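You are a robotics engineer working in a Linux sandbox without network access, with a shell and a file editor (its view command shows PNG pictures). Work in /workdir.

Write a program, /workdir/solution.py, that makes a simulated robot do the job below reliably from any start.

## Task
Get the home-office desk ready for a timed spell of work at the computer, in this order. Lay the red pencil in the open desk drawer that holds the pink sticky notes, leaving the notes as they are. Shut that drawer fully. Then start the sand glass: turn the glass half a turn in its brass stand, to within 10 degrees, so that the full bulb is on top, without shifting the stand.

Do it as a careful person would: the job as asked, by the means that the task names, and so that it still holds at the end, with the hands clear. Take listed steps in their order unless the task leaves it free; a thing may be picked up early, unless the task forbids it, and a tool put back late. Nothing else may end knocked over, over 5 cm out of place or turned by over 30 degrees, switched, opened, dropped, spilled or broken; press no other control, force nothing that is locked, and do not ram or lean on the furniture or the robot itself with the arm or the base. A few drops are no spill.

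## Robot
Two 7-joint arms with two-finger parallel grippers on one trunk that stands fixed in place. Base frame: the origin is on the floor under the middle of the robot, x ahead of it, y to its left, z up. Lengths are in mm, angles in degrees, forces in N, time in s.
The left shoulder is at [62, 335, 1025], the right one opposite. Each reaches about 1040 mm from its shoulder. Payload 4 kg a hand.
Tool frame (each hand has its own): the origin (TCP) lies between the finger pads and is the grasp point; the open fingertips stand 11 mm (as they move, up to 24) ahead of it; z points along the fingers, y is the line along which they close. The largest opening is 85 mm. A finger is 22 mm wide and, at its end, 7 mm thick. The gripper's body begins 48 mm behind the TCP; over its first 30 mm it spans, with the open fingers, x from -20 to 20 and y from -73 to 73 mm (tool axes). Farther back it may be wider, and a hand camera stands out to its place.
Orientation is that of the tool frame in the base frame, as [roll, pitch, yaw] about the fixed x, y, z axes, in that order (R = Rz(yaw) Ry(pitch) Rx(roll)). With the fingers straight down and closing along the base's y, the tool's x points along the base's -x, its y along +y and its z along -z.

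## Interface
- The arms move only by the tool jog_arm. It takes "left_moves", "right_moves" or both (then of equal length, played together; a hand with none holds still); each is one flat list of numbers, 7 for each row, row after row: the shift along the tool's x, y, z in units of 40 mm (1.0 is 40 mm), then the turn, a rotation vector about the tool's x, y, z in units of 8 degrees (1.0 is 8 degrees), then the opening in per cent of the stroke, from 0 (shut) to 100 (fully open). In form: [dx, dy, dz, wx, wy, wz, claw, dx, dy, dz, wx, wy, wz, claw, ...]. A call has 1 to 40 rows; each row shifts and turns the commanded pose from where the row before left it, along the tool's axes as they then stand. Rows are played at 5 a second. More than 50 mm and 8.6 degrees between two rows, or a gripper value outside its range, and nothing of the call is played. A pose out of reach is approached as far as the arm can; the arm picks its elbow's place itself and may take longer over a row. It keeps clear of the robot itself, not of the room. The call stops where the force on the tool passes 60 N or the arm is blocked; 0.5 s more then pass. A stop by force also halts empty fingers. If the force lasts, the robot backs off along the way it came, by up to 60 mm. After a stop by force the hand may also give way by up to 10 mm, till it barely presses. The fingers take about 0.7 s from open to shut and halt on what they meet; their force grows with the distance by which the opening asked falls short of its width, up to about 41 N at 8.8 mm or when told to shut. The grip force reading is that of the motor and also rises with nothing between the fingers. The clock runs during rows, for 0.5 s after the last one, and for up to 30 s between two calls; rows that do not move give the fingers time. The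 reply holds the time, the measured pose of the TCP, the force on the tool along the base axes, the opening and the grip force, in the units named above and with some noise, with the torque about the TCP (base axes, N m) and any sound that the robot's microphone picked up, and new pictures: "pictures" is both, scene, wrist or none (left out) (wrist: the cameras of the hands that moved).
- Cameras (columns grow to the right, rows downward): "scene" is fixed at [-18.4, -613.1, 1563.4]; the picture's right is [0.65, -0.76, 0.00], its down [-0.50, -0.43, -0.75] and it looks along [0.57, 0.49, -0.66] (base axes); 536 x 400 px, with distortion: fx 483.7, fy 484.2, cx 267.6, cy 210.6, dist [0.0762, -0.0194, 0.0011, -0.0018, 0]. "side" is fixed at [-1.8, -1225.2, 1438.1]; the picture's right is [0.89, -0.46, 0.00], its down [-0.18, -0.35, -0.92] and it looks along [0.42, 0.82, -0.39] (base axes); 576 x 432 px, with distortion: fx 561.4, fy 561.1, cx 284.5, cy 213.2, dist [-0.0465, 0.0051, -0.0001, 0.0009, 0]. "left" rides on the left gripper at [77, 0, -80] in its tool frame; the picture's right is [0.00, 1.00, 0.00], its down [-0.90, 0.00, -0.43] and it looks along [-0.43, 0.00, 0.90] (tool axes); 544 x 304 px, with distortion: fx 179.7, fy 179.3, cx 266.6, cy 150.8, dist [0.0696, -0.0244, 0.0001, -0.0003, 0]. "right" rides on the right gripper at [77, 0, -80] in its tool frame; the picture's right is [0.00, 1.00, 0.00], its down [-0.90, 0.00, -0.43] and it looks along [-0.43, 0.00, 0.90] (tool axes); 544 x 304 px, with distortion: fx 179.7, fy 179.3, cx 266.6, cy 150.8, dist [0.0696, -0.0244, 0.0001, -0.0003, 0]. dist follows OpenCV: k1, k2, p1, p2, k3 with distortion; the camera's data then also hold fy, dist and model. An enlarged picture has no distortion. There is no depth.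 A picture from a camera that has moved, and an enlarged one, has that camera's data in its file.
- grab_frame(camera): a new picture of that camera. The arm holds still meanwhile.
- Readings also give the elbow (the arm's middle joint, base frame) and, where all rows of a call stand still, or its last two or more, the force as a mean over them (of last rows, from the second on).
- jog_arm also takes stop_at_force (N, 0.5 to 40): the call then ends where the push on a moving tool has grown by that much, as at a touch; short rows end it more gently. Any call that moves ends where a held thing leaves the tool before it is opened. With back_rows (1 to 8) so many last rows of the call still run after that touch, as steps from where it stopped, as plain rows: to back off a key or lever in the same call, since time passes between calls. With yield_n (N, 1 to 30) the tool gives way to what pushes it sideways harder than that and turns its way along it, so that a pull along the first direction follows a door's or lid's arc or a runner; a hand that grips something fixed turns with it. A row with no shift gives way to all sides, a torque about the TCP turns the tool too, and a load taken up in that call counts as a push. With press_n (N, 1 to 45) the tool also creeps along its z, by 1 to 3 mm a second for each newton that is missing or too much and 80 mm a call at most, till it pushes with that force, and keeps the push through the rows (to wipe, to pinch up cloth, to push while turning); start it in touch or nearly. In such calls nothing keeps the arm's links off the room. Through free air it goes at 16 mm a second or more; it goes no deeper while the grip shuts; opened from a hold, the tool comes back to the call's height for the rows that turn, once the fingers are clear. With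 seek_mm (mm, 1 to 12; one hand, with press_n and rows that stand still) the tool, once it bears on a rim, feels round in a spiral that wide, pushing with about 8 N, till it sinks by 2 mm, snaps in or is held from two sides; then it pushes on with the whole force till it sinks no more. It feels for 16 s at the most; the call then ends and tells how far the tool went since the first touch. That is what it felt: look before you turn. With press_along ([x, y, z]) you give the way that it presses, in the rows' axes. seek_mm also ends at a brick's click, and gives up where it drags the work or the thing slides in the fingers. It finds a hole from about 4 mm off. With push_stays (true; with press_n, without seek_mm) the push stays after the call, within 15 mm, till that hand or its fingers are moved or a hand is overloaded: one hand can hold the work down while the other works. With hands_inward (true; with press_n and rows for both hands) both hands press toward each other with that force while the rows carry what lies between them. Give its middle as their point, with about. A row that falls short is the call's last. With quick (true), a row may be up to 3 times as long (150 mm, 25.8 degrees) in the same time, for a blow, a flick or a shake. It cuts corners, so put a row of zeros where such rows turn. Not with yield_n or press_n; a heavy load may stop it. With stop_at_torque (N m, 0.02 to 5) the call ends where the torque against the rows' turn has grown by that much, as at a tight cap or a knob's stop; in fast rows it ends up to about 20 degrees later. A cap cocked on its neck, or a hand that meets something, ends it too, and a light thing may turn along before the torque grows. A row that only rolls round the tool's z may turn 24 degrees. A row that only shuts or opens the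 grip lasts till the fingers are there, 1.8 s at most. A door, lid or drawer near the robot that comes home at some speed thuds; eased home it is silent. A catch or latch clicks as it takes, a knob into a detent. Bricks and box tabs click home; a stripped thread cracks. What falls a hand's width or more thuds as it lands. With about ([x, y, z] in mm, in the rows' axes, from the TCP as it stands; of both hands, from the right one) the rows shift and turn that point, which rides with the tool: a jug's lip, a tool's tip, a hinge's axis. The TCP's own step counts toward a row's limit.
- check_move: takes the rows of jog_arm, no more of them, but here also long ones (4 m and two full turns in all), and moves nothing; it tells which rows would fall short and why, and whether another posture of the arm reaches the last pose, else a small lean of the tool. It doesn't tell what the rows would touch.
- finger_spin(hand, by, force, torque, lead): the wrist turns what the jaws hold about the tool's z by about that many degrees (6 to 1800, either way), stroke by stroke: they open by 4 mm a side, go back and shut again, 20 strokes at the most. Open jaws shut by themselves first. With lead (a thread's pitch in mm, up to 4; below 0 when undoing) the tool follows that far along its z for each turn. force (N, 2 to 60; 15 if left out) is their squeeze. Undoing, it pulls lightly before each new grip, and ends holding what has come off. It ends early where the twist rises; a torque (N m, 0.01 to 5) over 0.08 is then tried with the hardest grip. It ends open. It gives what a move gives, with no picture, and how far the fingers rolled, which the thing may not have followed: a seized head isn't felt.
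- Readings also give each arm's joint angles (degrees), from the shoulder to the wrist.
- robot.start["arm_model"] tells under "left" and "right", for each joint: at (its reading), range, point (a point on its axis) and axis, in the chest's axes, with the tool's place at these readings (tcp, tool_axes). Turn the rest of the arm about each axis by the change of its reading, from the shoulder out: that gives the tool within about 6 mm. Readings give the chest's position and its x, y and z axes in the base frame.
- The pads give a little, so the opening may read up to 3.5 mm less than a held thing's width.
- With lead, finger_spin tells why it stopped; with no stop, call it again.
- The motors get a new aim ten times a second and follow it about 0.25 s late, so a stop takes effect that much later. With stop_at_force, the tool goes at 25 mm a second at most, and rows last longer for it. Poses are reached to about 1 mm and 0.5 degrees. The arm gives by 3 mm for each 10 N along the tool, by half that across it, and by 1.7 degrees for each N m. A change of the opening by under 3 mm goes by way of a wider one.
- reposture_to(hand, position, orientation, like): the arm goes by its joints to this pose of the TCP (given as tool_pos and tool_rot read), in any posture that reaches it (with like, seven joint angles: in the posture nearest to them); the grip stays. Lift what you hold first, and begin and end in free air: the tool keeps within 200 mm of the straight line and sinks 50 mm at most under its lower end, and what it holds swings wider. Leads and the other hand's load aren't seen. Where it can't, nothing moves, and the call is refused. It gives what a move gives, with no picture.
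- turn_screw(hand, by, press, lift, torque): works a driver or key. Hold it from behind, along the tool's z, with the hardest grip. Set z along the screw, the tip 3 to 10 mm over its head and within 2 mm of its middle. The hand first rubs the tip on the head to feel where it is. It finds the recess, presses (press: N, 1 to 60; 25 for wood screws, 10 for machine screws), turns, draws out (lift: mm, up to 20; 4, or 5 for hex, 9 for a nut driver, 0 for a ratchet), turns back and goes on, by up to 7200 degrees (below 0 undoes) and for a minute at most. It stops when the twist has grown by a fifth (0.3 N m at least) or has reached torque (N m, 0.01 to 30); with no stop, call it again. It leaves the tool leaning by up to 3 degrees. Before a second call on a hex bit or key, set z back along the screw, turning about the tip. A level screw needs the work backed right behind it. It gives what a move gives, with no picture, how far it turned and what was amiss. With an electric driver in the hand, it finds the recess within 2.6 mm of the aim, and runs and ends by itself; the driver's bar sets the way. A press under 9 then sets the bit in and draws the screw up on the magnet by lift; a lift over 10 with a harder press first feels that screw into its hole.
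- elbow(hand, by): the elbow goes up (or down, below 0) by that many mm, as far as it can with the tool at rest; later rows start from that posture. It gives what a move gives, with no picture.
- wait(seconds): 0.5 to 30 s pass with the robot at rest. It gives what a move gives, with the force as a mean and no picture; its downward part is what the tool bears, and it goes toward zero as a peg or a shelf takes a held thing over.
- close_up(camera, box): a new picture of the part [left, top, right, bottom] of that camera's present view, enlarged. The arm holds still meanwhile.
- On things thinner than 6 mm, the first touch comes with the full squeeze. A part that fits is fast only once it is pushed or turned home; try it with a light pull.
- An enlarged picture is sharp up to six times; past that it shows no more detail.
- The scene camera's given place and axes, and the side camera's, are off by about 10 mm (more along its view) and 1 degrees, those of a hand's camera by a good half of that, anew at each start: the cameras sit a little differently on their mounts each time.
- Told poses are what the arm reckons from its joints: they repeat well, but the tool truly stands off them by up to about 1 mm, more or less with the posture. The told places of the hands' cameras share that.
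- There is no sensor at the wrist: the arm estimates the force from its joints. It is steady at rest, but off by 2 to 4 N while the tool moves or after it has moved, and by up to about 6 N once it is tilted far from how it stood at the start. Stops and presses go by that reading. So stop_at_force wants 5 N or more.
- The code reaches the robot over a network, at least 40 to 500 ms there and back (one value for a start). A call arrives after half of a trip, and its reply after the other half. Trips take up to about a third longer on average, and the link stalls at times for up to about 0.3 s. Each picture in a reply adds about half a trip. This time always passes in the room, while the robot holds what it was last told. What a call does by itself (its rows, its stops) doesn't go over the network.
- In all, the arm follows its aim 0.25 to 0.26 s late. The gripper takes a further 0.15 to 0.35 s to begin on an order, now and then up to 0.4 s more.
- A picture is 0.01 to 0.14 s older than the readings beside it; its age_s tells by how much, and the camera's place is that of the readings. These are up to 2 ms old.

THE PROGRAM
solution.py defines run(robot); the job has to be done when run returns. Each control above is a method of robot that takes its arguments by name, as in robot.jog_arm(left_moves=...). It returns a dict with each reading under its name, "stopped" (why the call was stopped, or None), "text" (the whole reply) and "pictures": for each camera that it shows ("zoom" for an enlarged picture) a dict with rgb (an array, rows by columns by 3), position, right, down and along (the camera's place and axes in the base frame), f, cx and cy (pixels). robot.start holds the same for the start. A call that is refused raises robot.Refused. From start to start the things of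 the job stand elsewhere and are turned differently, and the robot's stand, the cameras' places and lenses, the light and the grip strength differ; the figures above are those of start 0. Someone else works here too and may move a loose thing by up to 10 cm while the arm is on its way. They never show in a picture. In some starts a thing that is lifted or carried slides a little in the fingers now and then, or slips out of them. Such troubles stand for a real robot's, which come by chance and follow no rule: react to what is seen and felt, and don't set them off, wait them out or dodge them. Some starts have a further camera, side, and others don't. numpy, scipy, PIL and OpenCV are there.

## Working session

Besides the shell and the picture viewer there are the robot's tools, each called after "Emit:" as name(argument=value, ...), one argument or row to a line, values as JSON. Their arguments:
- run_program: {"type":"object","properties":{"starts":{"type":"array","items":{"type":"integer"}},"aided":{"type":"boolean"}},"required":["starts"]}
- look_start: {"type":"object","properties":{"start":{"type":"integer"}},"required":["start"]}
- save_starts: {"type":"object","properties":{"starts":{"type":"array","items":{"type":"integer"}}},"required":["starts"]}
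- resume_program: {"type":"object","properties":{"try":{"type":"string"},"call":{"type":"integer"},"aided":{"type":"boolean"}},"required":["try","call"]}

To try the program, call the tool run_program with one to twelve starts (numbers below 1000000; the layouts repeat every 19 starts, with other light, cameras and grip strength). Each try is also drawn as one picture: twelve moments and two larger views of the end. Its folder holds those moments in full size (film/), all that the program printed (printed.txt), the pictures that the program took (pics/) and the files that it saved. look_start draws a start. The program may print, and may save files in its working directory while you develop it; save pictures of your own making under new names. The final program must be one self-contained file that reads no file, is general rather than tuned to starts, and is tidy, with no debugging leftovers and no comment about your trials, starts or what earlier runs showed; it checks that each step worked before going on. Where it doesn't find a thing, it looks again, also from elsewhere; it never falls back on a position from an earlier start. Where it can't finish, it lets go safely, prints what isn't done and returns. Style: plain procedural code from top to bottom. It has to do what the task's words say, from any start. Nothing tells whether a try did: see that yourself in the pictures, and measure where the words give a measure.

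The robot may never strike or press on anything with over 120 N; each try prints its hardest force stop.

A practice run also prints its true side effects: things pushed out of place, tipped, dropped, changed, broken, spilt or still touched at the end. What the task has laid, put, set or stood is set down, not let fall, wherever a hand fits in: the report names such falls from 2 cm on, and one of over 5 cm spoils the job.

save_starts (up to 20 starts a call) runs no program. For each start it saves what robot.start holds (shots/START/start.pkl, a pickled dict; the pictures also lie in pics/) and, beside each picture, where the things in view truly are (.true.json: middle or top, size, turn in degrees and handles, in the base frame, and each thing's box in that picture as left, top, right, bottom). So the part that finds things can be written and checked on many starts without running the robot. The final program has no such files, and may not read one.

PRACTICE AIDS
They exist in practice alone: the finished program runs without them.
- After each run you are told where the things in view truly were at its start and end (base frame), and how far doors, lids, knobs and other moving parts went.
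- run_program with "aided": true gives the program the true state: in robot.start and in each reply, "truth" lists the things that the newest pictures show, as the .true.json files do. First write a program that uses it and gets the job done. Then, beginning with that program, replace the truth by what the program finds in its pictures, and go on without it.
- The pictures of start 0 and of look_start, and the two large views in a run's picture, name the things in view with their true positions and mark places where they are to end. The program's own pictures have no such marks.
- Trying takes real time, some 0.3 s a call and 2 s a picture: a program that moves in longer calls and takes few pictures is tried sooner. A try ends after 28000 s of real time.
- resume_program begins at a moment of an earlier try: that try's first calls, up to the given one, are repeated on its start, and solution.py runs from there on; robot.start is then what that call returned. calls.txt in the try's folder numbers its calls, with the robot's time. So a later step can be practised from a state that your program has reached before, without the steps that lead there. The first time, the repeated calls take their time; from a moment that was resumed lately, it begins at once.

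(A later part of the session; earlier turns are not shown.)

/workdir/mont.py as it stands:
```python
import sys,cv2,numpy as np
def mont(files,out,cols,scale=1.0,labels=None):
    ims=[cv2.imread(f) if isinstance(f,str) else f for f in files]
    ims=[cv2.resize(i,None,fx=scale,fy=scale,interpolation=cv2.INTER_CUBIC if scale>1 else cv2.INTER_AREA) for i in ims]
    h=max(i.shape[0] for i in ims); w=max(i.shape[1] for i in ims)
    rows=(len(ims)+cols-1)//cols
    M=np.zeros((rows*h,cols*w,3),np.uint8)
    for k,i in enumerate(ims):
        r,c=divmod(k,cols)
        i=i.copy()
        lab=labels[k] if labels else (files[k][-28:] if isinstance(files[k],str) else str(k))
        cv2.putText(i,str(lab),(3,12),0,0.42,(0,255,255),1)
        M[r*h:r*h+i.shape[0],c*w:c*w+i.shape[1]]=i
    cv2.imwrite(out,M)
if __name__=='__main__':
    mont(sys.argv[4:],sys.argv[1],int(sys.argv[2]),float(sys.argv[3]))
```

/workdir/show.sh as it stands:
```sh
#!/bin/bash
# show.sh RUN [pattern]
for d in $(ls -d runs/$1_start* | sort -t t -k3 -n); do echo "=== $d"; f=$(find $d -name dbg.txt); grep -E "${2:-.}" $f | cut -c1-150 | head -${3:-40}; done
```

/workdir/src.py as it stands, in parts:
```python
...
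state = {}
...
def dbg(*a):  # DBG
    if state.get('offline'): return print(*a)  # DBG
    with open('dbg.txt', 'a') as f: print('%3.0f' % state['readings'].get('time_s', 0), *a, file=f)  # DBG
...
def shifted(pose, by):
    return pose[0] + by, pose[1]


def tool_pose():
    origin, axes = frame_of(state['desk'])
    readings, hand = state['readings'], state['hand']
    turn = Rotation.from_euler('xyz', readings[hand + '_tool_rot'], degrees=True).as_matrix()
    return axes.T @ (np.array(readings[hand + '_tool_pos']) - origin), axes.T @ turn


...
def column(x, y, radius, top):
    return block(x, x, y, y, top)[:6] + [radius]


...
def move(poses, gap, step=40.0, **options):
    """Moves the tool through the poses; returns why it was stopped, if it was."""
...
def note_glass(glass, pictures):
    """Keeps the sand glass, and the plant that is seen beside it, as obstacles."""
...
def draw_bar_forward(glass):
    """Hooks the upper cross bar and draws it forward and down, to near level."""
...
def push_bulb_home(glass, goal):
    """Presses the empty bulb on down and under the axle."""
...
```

Emit:
run_program(
  starts=[19,20,21,22,24,27,28,29],
)

```text
start 19: the program ran to its end; ended at 184 s after 95 calls; force stops 0; side effects: none; picture: runs/009_start19/film.png
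truly, at the start (base frame, mm): pencil middle [547.0, -220.0, 754.0], turned -82.0 degrees; left desk drawer floor top [505.0, -247.0, 637.0], turned -90.0 degrees; left desk drawer middle [505.0, -247.0, 656.0], slid to 200.0 (shut 0.0, open 320.0); sand glass frame middle [904.0, -148.0, 895.0], turned to 0.0 degrees (shut 0.0, open 180.0)
truly, at the end (base frame, mm): pencil middle [674.0, -323.0, 641.0], turned 0.0 degrees; left desk drawer middle [705.0, -247.0, 656.0], slid to -0.0 (shut 0.0, open 320.0); sand glass frame middle [904.0, -148.0, 895.0], turned to 177.8 degrees (shut 0.0, open 180.0); potted succulent middle [836.0, -228.0, 810.0], turned -90.0 degrees; sand glass middle [904.0, -136.0, 828.0], turned -90.0 degrees; dishwasher sign middle [416.0, 716.0, 738.0], turned -90.0 degrees; computer screen middle [912.0, -518.0, 1015.0], turned to -0.0 degrees (shut 0.0, open 18.0); sticky notes middle [720.0, -166.0, 642.0], turned -73.0 degrees; sign slider middle [411.0, 754.0, 738.0], slid to -0.0 (shut 0.0, open 76.0); one key middle [706.0, -450.0, 761.0], slid to -0.0 (shut 0.0, open 2.0); esc key middle [726.0, -455.0, 761.0], slid to -0.0 (shut 0.0, open 2.0)
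truly, parts that move: left desk drawer slides from 0 (shut) to 320 (open) mm: 200 at the start, -0 to 200 on the way, -0 at the end; sand glass frame turns from 0 (shut) to 180 (open) degrees: 0 at the start, 0 to 177.8 on the way, 177.8 at the end; sign slider slides from 0 (shut) to 76 (open) mm: -0 at the start, -0 to -0 on the way, -0 at the end; ctrl key slides from 0 (shut) to 2 (open) mm: -0 at the start, -0 to -0 on the way, -0 at the end; alt key slides from 0 (shut) to 2 (open) mm: -0 at the start, -0 to -0 on the way, -0 at the end; shift key slides from 0 (shut) to 2 (open) mm: -0 at the start, -0 to -0 on the way, -0 at the end; caps key slides from 0 (shut) to 2 (open) mm: -0 at the start, -0 to -0 on the way, -0 at the end; z key slides from 0 (shut) to 2 (open) mm: -0 at the start, -0 to -0 on the way, -0 at the end
The glass is turned by 178 degrees; its stand is 1 mm from where it was.
Done: the pencil is in the drawer, the drawer is shut and the sand glass runs.

start 20: the program ran to its end; ended at 177 s after 96 calls; force stops 0; side effects: none; picture: runs/009_start20/film.png
truly, at the start (base frame, mm): pencil middle [666.0, 414.0, 754.0], turned -159.0 degrees; left desk drawer floor top [496.0, 289.0, 637.0], turned -45.0 degrees; left desk drawer middle [496.0, 289.0, 656.0], slid to 200.0 (shut 0.0, open 320.0); sand glass frame middle [739.0, 637.0, 895.0], turned to 0.0 degrees (shut 0.0, open 180.0)
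truly, at the end (base frame, mm): pencil middle [669.0, 351.0, 641.0], turned -134.0 degrees; left desk drawer middle [638.0, 430.0, 656.0], slid to -0.0 (shut 0.0, open 320.0); sand glass frame middle [738.0, 638.0, 895.0], turned to 172.8 degrees (shut 0.0, open 180.0); potted succulent middle [748.0, 532.0, 810.0], turned -45.0 degrees; sand glass middle [730.0, 646.0, 828.0], turned -43.0 degrees; computer screen middle [976.0, 385.0, 1015.0], turned to -0.0 degrees (shut 0.0, open 18.0); sticky notes middle [591.0, 498.0, 642.0], turned -28.0 degrees; esc key middle [800.0, 298.0, 761.0], slid to -0.0 (shut 0.0, open 2.0); one key middle [782.0, 287.0, 761.0], slid to -0.0 (shut 0.0, open 2.0); tab key middle [771.0, 269.0, 761.0], slid to -0.0 (shut 0.0, open 2.0); two key middle [796.0, 273.0, 761.0], slid to -0.0 (shut 0.0, open 2.0); caps key middle [758.0, 253.0, 761.0], slid to -0.0 (shut 0.0, open 2.0); function one key middle [817.0, 281.0, 761.0], slid to -0.0 (shut 0.0, open 2.0)
truly, parts that move: left desk drawer slides from 0 (shut) to 320 (open) mm: 200 at the start, -0 to 200 on the way, -0 at the end; sand glass frame turns from 0 (shut) to 180 (open) degrees: 0 at the start, 0 to 172.8 on the way, 172.8 at the end; ctrl key slides from 0 (shut) to 2 (open) mm: -0 at the start, -0 to -0 on the way, -0 at the end; alt key slides from 0 (shut) to 2 (open) mm: -0 at the start, -0 to -0 on the way, -0 at the end; shift key slides from 0 (shut) to 2 (open) mm: -0 at the start, -0 to -0 on the way, -0 at the end; caps key slides from 0 (shut) to 2 (open) mm: -0 at the start, -0 to -0 on the way, -0 at the end; z key slides from 0 (shut) to 2 (open) mm: -0 at the start, -0 to -0 on the way, -0 at the end; tab key slides from 0 (shut) to 2 (open) mm: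 -0 at the start, -0 to -0 on the way, -0 at the end
The glass is turned by 173 degrees; its stand is 3 mm from where it was.
Done: the pencil is in the drawer, the drawer is shut and the sand glass runs.

start 21: the program ran to its end; ended at 72 s after 32 calls; force stops 0; side effects: none; picture: runs/009_start21/film.png
truly, at the start (base frame, mm): pencil middle [615.0, -76.0, 754.0], turned -136.0 degrees; left desk drawer floor top [455.0, 3.0, 637.0], turned -90.0 degrees; left desk drawer middle [455.0, 3.0, 656.0], slid to 200.0 (shut 0.0, open 320.0); sand glass frame middle [854.0, 100.0, 895.0], turned to 0.0 degrees (shut 0.0, open 180.0); ctrl key middle [574.0, -202.0, 761.0], slid to -0.0 (shut 0.0, open 2.0); alt key middle [574.0, -227.0, 761.0], slid to -0.0 (shut 0.0, open 2.0); shift key middle [594.0, -212.0, 761.0], slid to -0.0 (shut 0.0, open 2.0); z key middle [594.0, -244.0, 761.0], slid to -0.0 (shut 0.0, open 2.0); caps key middle [615.0, -207.0, 761.0], slid to -0.0 (shut 0.0, open 2.0); x key middle [594.0, -263.0, 761.0], slid to -0.0 (shut 0.0, open 2.0); a key middle [615.0, -234.0, 761.0], slid to -0.0 (shut 0.0, open 2.0); space key middle [574.0, -292.0, 761.0], slid to -0.0 (shut 0.0, open 2.0); tab key middle [635.0, -205.0, 761.0], slid to -0.0 (shut 0.0, open 2.0); s key middle [615.0, -254.0, 761.0], slid to -0.0 (shut 0.0, open 2.0); c key middle [594.0, -283.0, 761.0], slid to -0.0 (shut 0.0, open 2.0); q key middle [635.0, -229.0, 761.0], slid to -0.0 (shut 0.0, open 2.0)
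truly, at the end (base frame, mm): pencil middle [587.0, -12.0, 754.0], turned -138.0 degrees; left desk drawer floor top [455.0, 3.0, 637.0], turned -90.0 degrees; left desk drawer middle [455.0, 3.0, 656.0], slid to 200.0 (shut 0.0, open 320.0); sand glass frame middle [854.0, 100.0, 895.0], turned to 0.0 degrees (shut 0.0, open 180.0); potted succulent middle [786.0, 20.0, 810.0], turned -90.0 degrees; ctrl key middle [574.0, -202.0, 761.0], slid to -0.0 (shut 0.0, open 2.0); caps key middle [615.0, -207.0, 761.0], slid to -0.0 (shut 0.0, open 2.0); shift key middle [594.0, -212.0, 761.0], slid to -0.0 (shut 0.0, open 2.0); tab key middle [635.0, -205.0, 761.0], slid to -0.0 (shut 0.0, open 2.0); one key middle [656.0, -200.0, 761.0], slid to -0.0 (shut 0.0, open 2.0); alt key middle [574.0, -227.0, 761.0], slid to -0.0 (shut 0.0, open 2.0); esc key middle [676.0, -205.0, 761.0], slid to -0.0 (shut 0.0, open 2.0); two key middle [656.0, -219.0, 761.0], slid to -0.0 (shut 0.0, open 2.0); a key middle [615.0, -234.0, 761.0], slid to -0.0 (shut 0.0, open 2.0); q key middle [635.0, -229.0, 761.0], slid to -0.0 (shut 0.0, open 2.0); z key middle [594.0, -244.0, 761.0], slid to -0.0 (shut 0.0, open 2.0)
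truly, parts that move: left desk drawer slides from 0 (shut) to 320 (open) mm: 200 at the start, 200 to 200 on the way, 200 at the end; sand glass frame turns from 0 (shut) to 180 (open) degrees: 0 at the start, 0 to 0 on the way, 0 at the end; ctrl key slides from 0 (shut) to 2 (open) mm: -0 at the start, -0 to -0 on the way, -0 at the end; alt key slides from 0 (shut) to 2 (open) mm: -0 at the start, -0 to -0 on the way, -0 at the end; shift key slides from 0 (shut) to 2 (open) mm: -0 at the start, -0 to -0 on the way, -0 at the end; z key slides from 0 (shut) to 2 (open) mm: -0 at the start, -0 to -0 on the way, -0 at the end; caps key slides from 0 (shut) to 2 (open) mm: -0 at the start, -0 to -0 on the way, -0 at the end; x key slides from 0 (shut) to 2 (open) mm: -0 at the start, -0 to -0 on the way, -0 at the end
Stopped: the hand does not get where it should. Not done: lay the pencil in the drawer; shut the drawer; turn the sand glass.

start 22: the program ran to its end; ended at 174 s after 95 calls; force stops 0; side effects: none; picture: runs/009_start22/film.png
truly, at the start (base frame, mm): pencil middle [702.0, -446.0, 754.0], turned 11.0 degrees; left desk drawer floor top [555.0, -297.0, 637.0], turned -90.0 degrees; left desk drawer middle [555.0, -297.0, 656.0], slid to 200.0 (shut 0.0, open 320.0); sand glass frame middle [922.0, -223.0, 895.0], turned to 0.0 degrees (shut 0.0, open 180.0)
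truly, at the end (base frame, mm): pencil middle [736.0, -350.0, 641.0], turned 0.0 degrees; left desk drawer middle [755.0, -297.0, 656.0], slid to -0.0 (shut 0.0, open 320.0); sand glass frame middle [922.0, -223.0, 895.0], turned to 177.8 degrees (shut 0.0, open 180.0); potted succulent middle [854.0, -303.0, 810.0], turned -90.0 degrees; dishwasher power button middle [462.0, 556.0, 837.0], slid to -0.0 (shut 0.0, open 2.0); sand glass middle [922.0, -211.0, 828.0], turned -90.0 degrees; dishwasher start button middle [462.0, 496.0, 837.0], slid to -0.0 (shut 0.0, open 2.0); computer screen middle [962.0, -568.0, 1015.0], turned to -0.0 degrees (shut 0.0, open 18.0); dishwasher sign middle [466.0, 666.0, 738.0], turned -90.0 degrees; sticky notes middle [770.0, -216.0, 642.0], turned -73.0 degrees; one key middle [756.0, -500.0, 761.0], slid to -0.0 (shut 0.0, open 2.0); sign slider middle [461.0, 704.0, 738.0], slid to -0.0 (shut 0.0, open 76.0); esc key middle [776.0, -505.0, 761.0], slid to -0.0 (shut 0.0, open 2.0); tab key middle [735.0, -505.0, 761.0], slid to -0.0 (shut 0.0, open 2.0); caps key middle [715.0, -507.0, 761.0], slid to -0.0 (shut 0.0, open 2.0); two key middle [756.0, -519.0, 761.0], slid to -0.0 (shut 0.0, open 2.0)
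truly, parts that move: left desk drawer slides from 0 (shut) to 320 (open) mm: 200 at the start, -0 to 200 on the way, -0 at the end; sand glass frame turns from 0 (shut) to 180 (open) degrees: 0 at the start, 0 to 177.8 on the way, 177.8 at the end; dishwasher power button slides from 0 (shut) to 2 (open) mm: -0 at the start, -0 to -0 on the way, -0 at the end; dishwasher start button slides from 0 (shut) to 2 (open) mm: -0 at the start, -0 to -0 on the way, -0 at the end; sign slider slides from 0 (shut) to 76 (open) mm: -0 at the start, -0 to -0 on the way, -0 at the end; ctrl key slides from 0 (shut) to 2 (open) mm: -0 at the start, -0 to -0 on the way, -0 at the end; alt key slides from 0 (shut) to 2 (open) mm: -0 at the start, -0 to -0 on the way, -0 at the end; shift key slides from 0 (shut) to 2 (open) mm: -0 at the start, -0 to -0 on the way, -0 at the end
The glass is turned by 178 degrees; its stand is 1 mm from where it was.
Done: the pencil is in the drawer, the drawer is shut and the sand glass runs.

start 24: the program ran to its end; ended at 186 s after 85 calls; force stops 0; side effects: none; picture: runs/009_start24/film.png
truly, at the start (base frame, mm): pencil middle [575.0, -185.0, 754.0], turned -95.0 degrees; left desk drawer floor top [505.0, 54.0, 637.0], turned -90.0 degrees; left desk drawer middle [505.0, 54.0, 656.0], slid to 200.0 (shut 0.0, open 320.0); sand glass frame middle [904.0, 87.0, 895.0], turned to 0.0 degrees (shut 0.0, open 180.0)
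truly, at the end (base frame, mm): pencil middle [675.0, -7.0, 641.0], turned 0.0 degrees; left desk drawer middle [705.0, 54.0, 656.0], slid to -0.0 (shut 0.0, open 320.0); sand glass frame middle [904.0, 87.0, 895.0], turned to 177.9 degrees (shut 0.0, open 180.0); potted succulent middle [836.0, 6.0, 810.0], turned -90.0 degrees; sand glass middle [904.0, 98.0, 828.0], turned -90.0 degrees; computer screen middle [912.0, -218.0, 1015.0], turned to -0.0 degrees (shut 0.0, open 18.0); esc key middle [726.0, -155.0, 761.0], slid to -0.0 (shut 0.0, open 2.0); one key middle [706.0, -150.0, 761.0], slid to -0.0 (shut 0.0, open 2.0); tab key middle [685.0, -155.0, 761.0], slid to -0.0 (shut 0.0, open 2.0); two key middle [706.0, -169.0, 761.0], slid to -0.0 (shut 0.0, open 2.0); caps key middle [665.0, -157.0, 761.0], slid to -0.0 (shut 0.0, open 2.0); function one key middle [726.0, -179.0, 761.0], slid to -0.0 (shut 0.0, open 2.0); q key middle [685.0, -179.0, 761.0], slid to -0.0 (shut 0.0, open 2.0); shift key middle [644.0, -162.0, 761.0], slid to -0.0 (shut 0.0, open 2.0); sticky notes middle [720.0, 135.0, 642.0], turned -73.0 degrees; ctrl key middle [624.0, -152.0, 761.0], slid to -0.0 (shut 0.0, open 2.0)
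truly, parts that move: left desk drawer slides from 0 (shut) to 320 (open) mm: 200 at the start, -0 to 200 on the way, -0 at the end; sand glass frame turns from 0 (shut) to 180 (open) degrees: 0 at the start, 0 to 177.9 on the way, 177.9 at the end; ctrl key slides from 0 (shut) to 2 (open) mm: -0 at the start, -0 to -0 on the way, -0 at the end; alt key slides from 0 (shut) to 2 (open) mm: -0 at the start, -0 to -0 on the way, -0 at the end; shift key slides from 0 (shut) to 2 (open) mm: -0 at the start, -0 to -0 on the way, -0 at the end; caps key slides from 0 (shut) to 2 (open) mm: -0 at the start, -0 to -0 on the way, -0 at the end; z key slides from 0 (shut) to 2 (open) mm: -0 at the start, -0 to -0 on the way, -0 at the end; tab key slides from 0 (shut) to 2 (open) mm: -0 at the start, -0 to -0 on the way, -0 at the end
The glass is turned by 178 degrees; its stand is 1 mm from where it was.
Done: the pencil is in the drawer, the drawer is shut and the sand glass runs.

start 27: the program ran to its end; ended at 170 s after 85 calls; force stops 0; side effects: none; picture: runs/009_start27/film.png
truly, at the start (base frame, mm): pencil middle [734.0, 219.0, 754.0], turned -86.0 degrees; left desk drawer floor top [555.0, 103.0, 637.0], turned -90.0 degrees; left desk drawer middle [555.0, 103.0, 656.0], slid to 200.0 (shut 0.0, open 320.0); sand glass frame middle [936.0, 177.0, 895.0], turned to 0.0 degrees (shut 0.0, open 180.0)
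truly, at the end (base frame, mm): pencil middle [734.0, 48.0, 641.0], turned 0.0 degrees; left desk drawer middle [755.0, 103.0, 656.0], slid to -0.0 (shut 0.0, open 320.0); sand glass frame middle [936.0, 177.0, 895.0], turned to 176.4 degrees (shut 0.0, open 180.0); potted succulent middle [868.0, 97.0, 810.0], turned -90.0 degrees; sand glass middle [936.0, 189.0, 828.0], turned -90.0 degrees; computer screen middle [962.0, -168.0, 1015.0], turned to -0.0 degrees (shut 0.0, open 18.0); sticky notes middle [770.0, 184.0, 642.0], turned -73.0 degrees; one key middle [756.0, -100.0, 761.0], slid to -0.0 (shut 0.0, open 2.0); esc key middle [776.0, -105.0, 761.0], slid to -0.0 (shut 0.0, open 2.0); tab key middle [735.0, -105.0, 761.0], slid to -0.0 (shut 0.0, open 2.0); caps key middle [715.0, -107.0, 761.0], slid to -0.0 (shut 0.0, open 2.0); two key middle [756.0, -119.0, 761.0], slid to -0.0 (shut 0.0, open 2.0); function one key middle [776.0, -129.0, 761.0], slid to -0.0 (shut 0.0, open 2.0); ctrl key middle [674.0, -102.0, 761.0], slid to -0.0 (shut 0.0, open 2.0); shift key middle [694.0, -112.0, 761.0], slid to -0.0 (shut 0.0, open 2.0); sticky notes middle [690.0, 100.0, 642.0], turned -90.0 degrees
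truly, parts that move: left desk drawer slides from 0 (shut) to 320 (open) mm: 200 at the start, -0 to 200 on the way, -0 at the end; sand glass frame turns from 0 (shut) to 180 (open) degrees: 0 at the start, 0 to 176.4 on the way, 176.4 at the end; ctrl key slides from 0 (shut) to 2 (open) mm: -0 at the start, -0 to -0 on the way, -0 at the end; alt key slides from 0 (shut) to 2 (open) mm: -0 at the start, -0 to -0 on the way, -0 at the end; shift key slides from 0 (shut) to 2 (open) mm: -0 at the start, -0 to -0 on the way, -0 at the end; caps key slides from 0 (shut) to 2 (open) mm: -0 at the start, -0 to -0 on the way, -0 at the end; z key slides from 0 (shut) to 2 (open) mm: -0 at the start, -0 to -0 on the way, -0 at the end; tab key slides from 0 (shut) to 2 (open) mm: -0 at the start, -0 to -0 on the way, -0 at the end
The glass is turned by 176 degrees; its stand is 1 mm from where it was.
Done: the pencil is in the drawer, the drawer is shut and the sand glass runs.

start 28: the program ran to its end; ended at 193 s after 95 calls; force stops 0; side effects: none; picture: runs/009_start28/film.png
truly, at the start (base frame, mm): pencil middle [627.0, -124.0, 754.0], turned -54.0 degrees; left desk drawer floor top [455.0, -97.0, 637.0], turned -90.0 degrees; left desk drawer middle [455.0, -97.0, 656.0], slid to 200.0 (shut 0.0, open 320.0); sand glass frame middle [822.0, -23.0, 895.0], turned to 0.0 degrees (shut 0.0, open 180.0); ctrl key middle [574.0, -302.0, 761.0], slid to -0.0 (shut 0.0, open 2.0); alt key middle [574.0, -327.0, 761.0], slid to -0.0 (shut 0.0, open 2.0); shift key middle [594.0, -312.0, 761.0], slid to -0.0 (shut 0.0, open 2.0); caps key middle [615.0, -307.0, 761.0], slid to -0.0 (shut 0.0, open 2.0); z key middle [594.0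, -344.0, 761.0], slid to -0.0 (shut 0.0, open 2.0); a key middle [615.0, -334.0, 761.0], slid to -0.0 (shut 0.0, open 2.0); x key middle [594.0, -363.0, 761.0], slid to -0.0 (shut 0.0, open 2.0); tab key middle [635.0, -305.0, 761.0], slid to -0.0 (shut 0.0, open 2.0); space key middle [574.0, -392.0, 761.0], slid to -0.0 (shut 0.0, open 2.0); s key middle [615.0, -354.0, 761.0], slid to -0.0 (shut 0.0, open 2.0); q key middle [635.0, -329.0, 761.0], slid to -0.0 (shut 0.0, open 2.0); c key middle [594.0, -383.0, 761.0], slid to -0.0 (shut 0.0, open 2.0)
truly, at the end (base frame, mm): pencil middle [624.0, -177.0, 641.0], turned 0.0 degrees; left desk drawer middle [655.0, -97.0, 656.0], slid to -0.0 (shut 0.0, open 320.0); sand glass frame middle [822.0, -23.0, 895.0], turned to 178.7 degrees (shut 0.0, open 180.0); potted succulent middle [754.0, -103.0, 810.0], turned -90.0 degrees; sand glass middle [822.0, -11.0, 828.0], turned -90.0 degrees; computer screen middle [862.0, -368.0, 1015.0], turned to -0.0 degrees (shut 0.0, open 18.0); sticky notes middle [670.0, -16.0, 642.0], turned -73.0 degrees; one key middle [656.0, -300.0, 761.0], slid to -0.0 (shut 0.0, open 2.0); esc key middle [676.0, -305.0, 761.0], slid to -0.0 (shut 0.0, open 2.0); tab key middle [635.0, -305.0, 761.0], slid to -0.0 (shut 0.0, open 2.0); caps key middle [615.0, -307.0, 761.0], slid to -0.0 (shut 0.0, open 2.0); two key middle [656.0, -319.0, 761.0], slid to -0.0 (shut 0.0, open 2.0); ctrl key middle [574.0, -302.0, 761.0], slid to -0.0 (shut 0.0, open 2.0); function one key middle [676.0, -329.0, 761.0], slid to -0.0 (shut 0.0, open 2.0); shift key middle [594.0, -312.0, 761.0], slid to -0.0 (shut 0.0, open 2.0); sticky notes middle [590.0, -100.0, 642.0], turned -90.0 degrees
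truly, parts that move: left desk drawer slides from 0 (shut) to 320 (open) mm: 200 at the start, -0 to 200 on the way, -0 at the end; sand glass frame turns from 0 (shut) to 180 (open) degrees: 0 at the start, 0 to 178.7 on the way, 178.7 at the end; ctrl key slides from 0 (shut) to 2 (open) mm: -0 at the start, -0 to -0 on the way, -0 at the end; alt key slides from 0 (shut) to 2 (open) mm: -0 at the start, -0 to -0 on the way, -0 at the end; shift key slides from 0 (shut) to 2 (open) mm: -0 at the start, -0 to -0 on the way, -0 at the end; caps key slides from 0 (shut) to 2 (open) mm: -0 at the start, -0 to -0 on the way, -0 at the end; z key slides from 0 (shut) to 2 (open) mm: -0 at the start, -0 to -0 on the way, -0 at the end; a key slides from 0 (shut) to 2 (open) mm: -0 at the start, -0 to -0 on the way, -0 at the end
The glass is turned by 179 degrees; its stand is 2 mm from where it was.
Done: the pencil is in the drawer, the drawer is shut and the sand glass runs.

start 29: the program ran to its end; ended at 232 s after 124 calls; force stops 0; side effects: none; picture: runs/009_start29/film.png
truly, at the start (base frame, mm): pencil middle [654.0, 25.0, 754.0], turned -26.0 degrees; left desk drawer floor top [455.0, -97.0, 637.0], turned -90.0 degrees; left desk drawer middle [455.0, -97.0, 656.0], slid to 200.0 (shut 0.0, open 320.0); sand glass frame middle [876.0, -23.0, 895.0], turned to 0.0 degrees (shut 0.0, open 180.0); ctrl key middle [574.0, -302.0, 761.0], slid to -0.0 (shut 0.0, open 2.0); alt key middle [574.0, -327.0, 761.0], slid to -0.0 (shut 0.0, open 2.0); shift key middle [594.0, -312.0, 761.0], slid to -0.0 (shut 0.0, open 2.0); caps key middle [615.0, -307.0, 761.0], slid to -0.0 (shut 0.0, open 2.0); z key middle [594.0, -344.0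, 761.0], slid to -0.0 (shut 0.0, open 2.0)
truly, at the end (base frame, mm): pencil middle [625.0, -173.0, 641.0], turned 0.0 degrees; left desk drawer middle [655.0, -97.0, 656.0], slid to -0.0 (shut 0.0, open 320.0); sand glass frame middle [877.0, -21.0, 895.0], turned to 180.0 degrees (shut 0.0, open 180.0); potted succulent middle [806.0, -103.0, 810.0], turned -90.0 degrees; dishwasher start button middle [362.0, 696.0, 837.0], slid to -0.0 (shut 0.0, open 2.0); sand glass middle [877.0, -10.0, 828.0], turned -87.0 degrees; dishwasher power button middle [362.0, 756.0, 837.0], slid to -0.0 (shut 0.0, open 2.0); computer screen middle [862.0, -368.0, 1015.0], turned to -0.0 degrees (shut 0.0, open 18.0); sticky notes middle [670.0, -16.0, 642.0], turned -73.0 degrees; esc key middle [676.0, -305.0, 761.0], slid to -0.0 (shut 0.0, open 2.0); one key middle [656.0, -300.0, 761.0], slid to -0.0 (shut 0.0, open 2.0); tab key middle [635.0, -305.0, 761.0], slid to -0.0 (shut 0.0, open 2.0); two key middle [656.0, -319.0, 761.0], slid to -0.0 (shut 0.0, open 2.0); caps key middle [615.0, -307.0, 761.0], slid to -0.0 (shut 0.0, open 2.0); function one key middle [676.0, -329.0, 761.0], slid to -0.0 (shut 0.0, open 2.0)
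truly, parts that move: left desk drawer slides from 0 (shut) to 320 (open) mm: 200 at the start, -0 to 200 on the way, -0 at the end; sand glass frame turns from 0 (shut) to 180 (open) degrees: 0 at the start, 0 to 180 on the way, 180 at the end; ctrl key slides from 0 (shut) to 2 (open) mm: -0 at the start, -0 to -0 on the way, -0 at the end; alt key slides from 0 (shut) to 2 (open) mm: -0 at the start, -0 to -0 on the way, -0 at the end; shift key slides from 0 (shut) to 2 (open) mm: -0 at the start, -0 to -0 on the way, -0 at the end; caps key slides from 0 (shut) to 2 (open) mm: -0 at the start, -0 to -0 on the way, -0 at the end; z key slides from 0 (shut) to 2 (open) mm: -0 at the start, -0 to -0 on the way, -0 at the end; dishwasher start button slides from 0 (shut) to 2 (open) mm: -0 at the start, -0 to -0 on the way, -0 at the end
The glass is turned by 180 degrees; its stand is 2 mm from where it was.
Done: the pencil is in the drawer, the drawer is shut and the sand glass runs.
```

```bash
cd /workdir; for s in 21 20 29; do echo "=== $s"; f=$(find runs/009_start$s -name dbg.txt); cut -c1-170 $f | grep -v "plant rel"| head -50; done
```

```text
=== 21
 18 rough desk [488.7   8.4  -1.9 200. ] lead 2.24
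 28    short by [ 1.8  0.1 -1. ] [67.0, 27.0, 3.0, 104.0, 30.7, 52.9, -110.1]
 42 desk [484.9   4.6  -0.3 198.7] mount [-0.09 -0.91 -2.97  0.13  0.74  0.61] agree 0.99
 42 spot glass [357.9  93.4   0.1  -0.2] 0.84
 42 pencil [127.7 -82.3 754. ] base [612.1 -78.4 754. ] 43.1 136 (43, 15, 0, 0, 63.4, 692)
 47   seen [618.6 -73.4 754. ] -136.7 160
 52   touch at -0.0
 53   gap 0.0
 58    short by [-0.6  0.5 -1.9] [39.1, 64.0, -13.5, 42.5, -151.8, -75.5, 84.4]
 60 pencil [ 98.  -19.2 754. ] base [582.8 -15.1 754. ] -138.5 136 (-138, 15, 0, 0, 79.1, 671)
 64    short by [-27.5  -7.4  40.9] [-8.7, 78.8, -99.0, 89.6, -92.7, -76.1, 175.2]
 66    short by [-27.7  -7.6  41.1] [-8.7, 78.7, -99.0, 89.6, -92.7, -76.1, 175.2]
 68    short by [-27.7  -7.6  41.1] [-8.7, 78.7, -99.0, 89.6, -92.7, -76.1, 175.2]
 72    short by [  5.7  -8.2 -43.2] [-7.5, 81.3, -112.3, 88.5, -89.6, -89.6, 175.1]
=== 20
 16 rough desk [513.6 316.   45.4 200. ] lead 1.98
 39    short by [-1.4 -1.4  2.1] [4.0, 24.3, -25.6, 124.8, 98.2, 72.9, -143.6]
 39 desk [518.8 310.3  45.2 199.4] mount [-3.08  1.2  -7.29 -0.48  0.14 -0.05] agree 0.99
 39 spot glass [380.9  71.6   0.   -0.1] 0.97
 39 pencil [175.9 -30.  754. ] base [664.  413.9 754. ] -158.8 135 (-24, 15, 0, 0, 42.0, 536)
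 45   seen [673.1 415.9 754. ] -158.5 159
 49   touch at -0.5
 51   gap 0.0
 56 pencil [261.5 -63.5 754. ] base [748.2 451.  754. ] -159.5 134 (-25, 22, 0, 15, 13.0, 568)
 59   seen [757.3 453.2 754. ] -159.7 160
 64   touch at -0.5
 65   gap 6.7
 67   lay 114 -76 -14 room 12.0 way 17.0 (38, 0.2, 692)
 72   slide [   0.  -23. -102.]
 72   lay 114 -76 -14 room 12.0 way 17.0 (38, 0.2, 692)
 84   laid at -1.0 6.7
 90 after laying [-68.35 -78.16 641.  ] -179 134
 94 push 0 0 14 35
104    short by [-2.3 -0.7 -0.4] [57.8, 62.6, 41.5, 124.8, 18.9, -6.0, -101.4]
104   push force [-3.1, -3.0, 0.8]
108   reached 0.8 [-0.4, 0.6, 0.9]
120 glass [388.1  70.   -0.2   0.1] 0.94 base [742.7 634.9   0. ] true None None
120   stroke on_bar -6 78 (0, 55, 32.2, 559)
150 glass [381.8  74.2   1.4  80. ] 0.57 base [735.3 633.4   0. ] true None None
150   stroke on_bulb 71 178 (-20, 55, 22.1, 432)
176 glass [389.6  72.3   2.  173.1] 0.93 base [742.2 637.5   0. ] true None None
=== 29
 18 rough desk [478.2 -94.4   0.4 200. ] lead 1.85
 39 desk [483.7 -96.7  -0.1 197.7] mount [ 5.8  -0.47 -4.92  0.51 -0.12  0.02] agree 0.93
 39 spot glass [383.6  71.7   0.   -0.1] 1.0
 39 pencil [174.4 119.8 754. ] base [658.2  22.9 754. ] 153.6 134 (-26, 15, 0, -30, 12.5, 677)
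 45   seen [656.4  23.4 754. ] 153.5 136
 49   touch at 0.1
 51   gap 0.0
 57 pencil [101.7 104.  754. ] base [585.5   7.2 754. ] 152.6 134 (-27, 15, 0, 0, 14.8, 600)
 60   seen [584.6   7.7 754. ] 152.6 136
 65   touch at -0.0
 66   gap 7.7
 68   lay 114 -76 -14 room 12.0 way 16.1 (38, 0.2, 692)
 72   slide [ -12.  -83. -165.]
 72   lay 102 -76 -14 room 12.0 way 13.5 (55, 0.2, 692)
 85   laid at -0.5 6.7
111 after laying [-54.18 -76.34 641.  ] -180 131
115 push 0 0 4 35
125    short by [-2.4  0.4 -0.6] [83.3, 67.9, 50.1, 131.5, 29.0, -29.8, -93.8]
125   push force [-5.4, -0.7, 0.0]
129   reached 3.4 [-0.5, 0.3, 1.4]
143 glass [391.5  72.1  -0.6   0.1] 0.91 base [875.3 -25.1   0. ] true None None
143   stroke on_bar -6 78 (0, 60, 34.5, 679)
174 glass [384.9  74.7   2.3  79.4] 0.67 base [868.7 -22.5   0. ] true None None
174   stroke on_bulb 70 178 (-20, 55, 18.4, 643)
207 glass [392.8  73.5   2.2 170.7] 0.92 base [876.6 -23.7   0. ] true None None
207   stroke on_bulb 162 184 (-20, 55, 14.9, 666)
219    short by [-2.   0.5  1. ] [44.7, 69.8, 19.4, 53.2, 49.2, 39.8, -96.7]
232 glass [393.   73.4   2.3 180. ] 0.93 base [876.8 -23.8   0. ] true None None
```

```bash
cd /workdir; ./show.sh 009 "ARM|STOP|short|refused|push force|reached|touch|laid|stroke" | awk '/===/{p=($0!~/start2[019]$/)} p'
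```

```text
=== runs/009_start19
 50   touch at -0.3
 72   laid at -0.8 6.3
 86    short by [ 0.4  1.2 -2.3] [-19.1, 21.4, -7.5, 115.7, 38.5, 10.7, -43.3]
106    short by [-3.6 -0.9 -1. ] [32.3, 57.0, 19.3, 137.8, 1.9, -44.7, -28.3]
106   push force [-5.1, -1.4, -3.1]
110   reached 2.5 [-1.0, -2.1, -0.7]
123   stroke on_bar -6 78 (0, 55, 39.2, 667)
152   stroke on_bulb 72 178 (-16, 50, 12.7, 610)
=== runs/009_start22
 49   touch at 0.1
 70   laid at 0.7 6.4
 86    short by [-1.  -0.1 -2.3] [-52.8, 29.9, -51.8, 127.8, 16.9, 15.3, 33.3]
 99    short by [-4.3  0.9 -2.4] [11.7, 54.6, 7.6, 130.4, 1.5, -38.7, -10.6]
 99   push force [-5.3, -2.2, 2.5]
104   reached 1.6 [0.3, -2.1, 2.6]
106    short by [-1.3 -0.2  2. ] [13.0, 33.6, 8.6, 137.2, 1.2, -25.9, -8.4]
110    short by [ 0.5  1.2 -1.9] [-45.5, 63.0, -52.5, 102.7, 48.7, -31.7, 12.8]
116   stroke on_bar -6 78 (0, 55, 51.2, 664)
145   stroke on_bulb 71 178 (-24, 50, 20.3, 619)
171    short by [-0.1 -2.   1.1] [62.1, 52.2, 57.1, 85.4, -138.3, -17.7, 85.0]
=== runs/009_start24
 45    short by [ 1.1  1.2 -1.9] [26.3, 69.8, -58.2, 46.4, 51.0, 67.6, 31.9]
 52   touch at -0.4
 76   laid at 2.4 6.8
101    short by [-3.6 -0.6 -1.1] [39.5, 55.6, -9.7, 117.6, 120.5, 36.6, -161.3]
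101   push force [-7.4, 2.1, 0.6]
105   reached 1.7 [-3.8, 4.9, 0.4]
120   stroke on_bar -6 78 (-24, 55, 21.7, 669)
150   stroke on_bulb 70 178 (-24, 55, 21.7, 565)
=== runs/009_start27
 49   touch at -0.0
 71   laid at 2.0 6.2
 94    short by [-4.4  0.7 -2.2] [62.6, 61.8, 38.4, 118.6, 22.0, -20.6, -71.7]
 94   push force [-7.0, 2.6, 0.9]
 98   reached 2.6 [-2.5, 1.6, -0.6]
110   stroke on_bar -6 78 (0, 55, 44.4, 687)
141   stroke on_bulb 71 178 (-28, 45, 22.9, 637)
=== runs/009_start28
 51   touch at -0.3
 72   laid at -0.5 6.5
109    short by [-2.2  0.6  0.5] [85.2, 70.0, 53.2, 131.8, 32.7, -31.9, -98.8]
109   push force [-5.6, 0.0, -0.9]
113   reached 2.4 [-2.8, 0.2, -0.8]
127   stroke on_bar -6 78 (0, 55, 50.9, 654)
160   stroke on_bulb 71 178 (-24, 50, 19.0, 645)
```

```bash
cd /workdir; B=($(ls runs/009_start29/pics/*.png)); n=${#B[@]}; python3 mont.py v/a.png 3 1 ${B[@]:$((n-24)):18}; for s in 19 20 22 24 27 28 29; do grep " glass \[" runs/009_start$s/dbg.txt runs/009_start$s/*/dbg.txt 2>/dev/null | cut -d: -f2| cut -c1-50 | tr '\n' ' '; echo; done
```

```text
 40 spot glass [359.5  95.    0.   -0.1] 0.88 123 glass [369.3 101.   -0.1   0.2] 0.88 base [ 90 152 glass [364.3 101.6   0.3  80.7] 0.63 base [ 89 183 glass [369.  102.2   0.4 177.9] 0.89 base [ 90 
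 39 spot glass [380.9  71.6   0.   -0.1] 0.97 120 glass [388.1  70.   -0.2   0.1] 0.94 base [742 150 glass [381.8  74.2   1.4  80. ] 0.57 base [735 176 glass [389.6  72.3   2.  173.1] 0.93 base [742 
 39 spot glass [330.7  71.8   0.1  -0.1] 0.94 116 glass [337.4  72.7   0.3   0.2] 0.91 base [ 92 145 glass [334.8  74.9   0.3  80.1] 0.72 base [ 92 173 glass [338.   72.9   0.4 178.2] 0.92 base [ 92 
 39 spot glass [366.6  32.5   0.   -0.1] 0.97 120 glass [369.7  30.7  -0.1   0.2] 0.93 base [905 150 glass [367.4  33.2   0.1  78.6] 0.6 base [902. 185 glass [369.2  31.2  -0.3 178. ] 0.95 base [904 
 37 spot glass [341.5  71.1   0.1  -0.2] 1.0 110 glass [350.5  75.    0.1   0. ] 0.91 base [935 141 glass [350.7  76.3   0.8  80.2] 0.67 base [935 169 glass [350.8  73.9  -0.5 176.5] 0.94 base [935 
 39 spot glass [329.5  71.8   0.1  -0.2] 0.97 127 glass [337.8  72.8   0.2   0.1] 0.9 base [822. 160 glass [334.   75.9   0.4  80.2] 0.68 base [819 192 glass [336.8  74.6  -0.2 178.8] 0.9 base [821. 
 39 spot glass [383.6  71.7   0.   -0.1] 1.0 143 glass [391.5  72.1  -0.6   0.1] 0.91 base [875 174 glass [384.9  74.7   2.3  79.4] 0.67 base [868 207 glass [392.8  73.5   2.2 170.7] 0.92 base [876 232 glass [393.   73.4   2.3 180. ] 0.93 base [876 
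```

View /workdir/v/a.png

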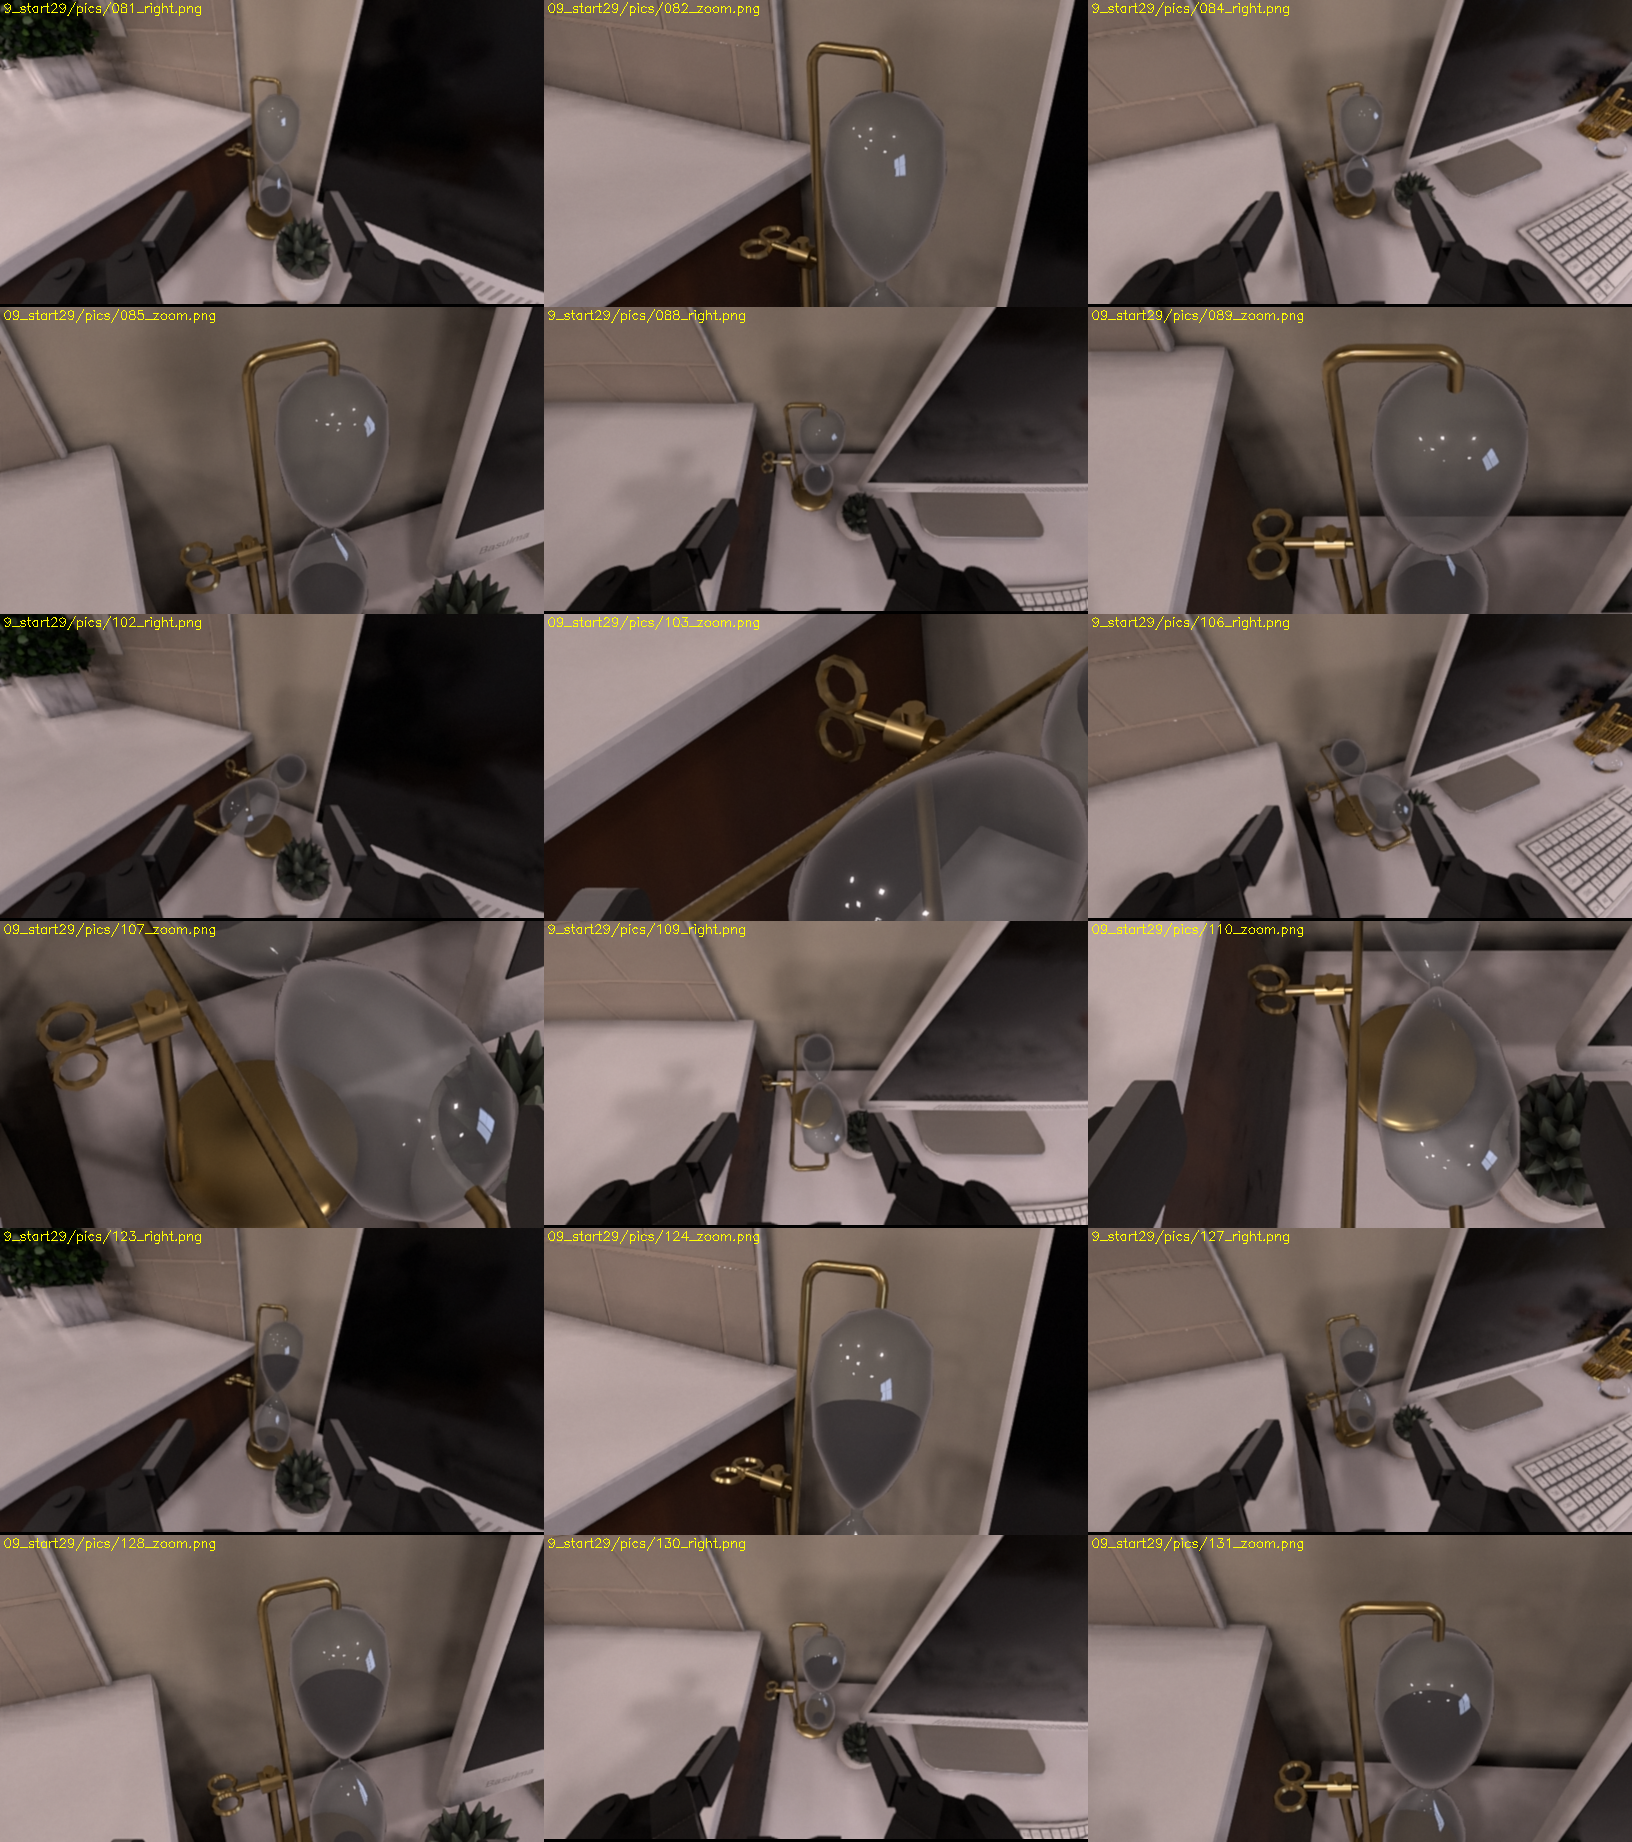

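```bash
cd /workdir; sed -n '64,100p' runs/009_start29/calls.txt | tr '\n' ';'; cat > exp1.py <<'EOF'

def report(tag):
    T={t['name']:t for t in state['robot'].grab_frame(camera='scene')['truth']}
    T.update({t['name']:t for t in state['robot'].grab_frame(camera=state['hand'])['truth']})
    f=T.get('sand glass frame',{}); g=T.get('sand glass',{}); p=T.get('potted succulent',{})
    dbg(tag,f.get('now'),f.get('centre'),f.get('axis'),g.get('centre'),g.get('yaw'),g.get('tilt'),'plant',p.get('centre'),state['readings'][state['hand']+'_contact_force'])
def play_stroke(poses, away):
    move([poses[0]], 0, step=8); report('first')
    for k in range(1,len(poses),3):
        move(poses[k:k+3],0,step=8); report(k)
    move([shifted(tool_pose(), away)], 0, step=12); report('away')
def run(robot):
    state.clear()
    state.update(robot=robot, readings=robot.wait(seconds=0.5), hand='right', load=None, mounts={'right':np.array([5.8,-0.47,-4.92,0.51,-0.12,0.02])},
                 desk=np.array([483.7,-96.7,-0.1,0.]), things={})
    glass=np.array([391.5,72.1,-0.6,0.1]); note_glass(glass,[]); state['things']['plant']=column(391.5-70,72.1-80,42,870)
    draw_bar_forward(glass)
    glass[3]=79; note_glass(glass,[])
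    push_bulb_home(glass,177.5)
EOF
cat src.py exp1.py > solution.py
```

```text
64 137.4 s close_up;65 140.5 s jog_arm;66 140.6 s grab_frame;67 140.8 s close_up;68 143.1 s jog_arm;69 143.2 s grab_frame;70 143.4 s close_up;71 146.7 s jog_arm;72 149.7 s elbow;73 151.4 s jog_arm;74 151.6 s check_move;75 153.0 s jog_arm;76 158.7 s jog_arm;77 161.7 s jog_arm;78 163.2 s jog_arm;79 164.6 s jog_arm;80 167.8 s jog_arm;81 167.9 s grab_frame;82 168.1 s close_up;83 171.6 s jog_arm;84 171.7 s grab_frame;85 171.9 s close_up;86 174.2 s jog_arm;87 174.3 s grab_frame;88 174.5 s close_up;89 178.6 s jog_arm;90 180.8 s elbow;91 182.4 s jog_arm;92 182.6 s check_move;93 183.7 s jog_arm;94 190.7 s jog_arm;95 192.9 s jog_arm;96 194.3 s jog_arm;97 196.0 s jog_arm;98 200.0 s jog_arm;99 200.1 s grab_frame;100 200.3 s close_up;
```

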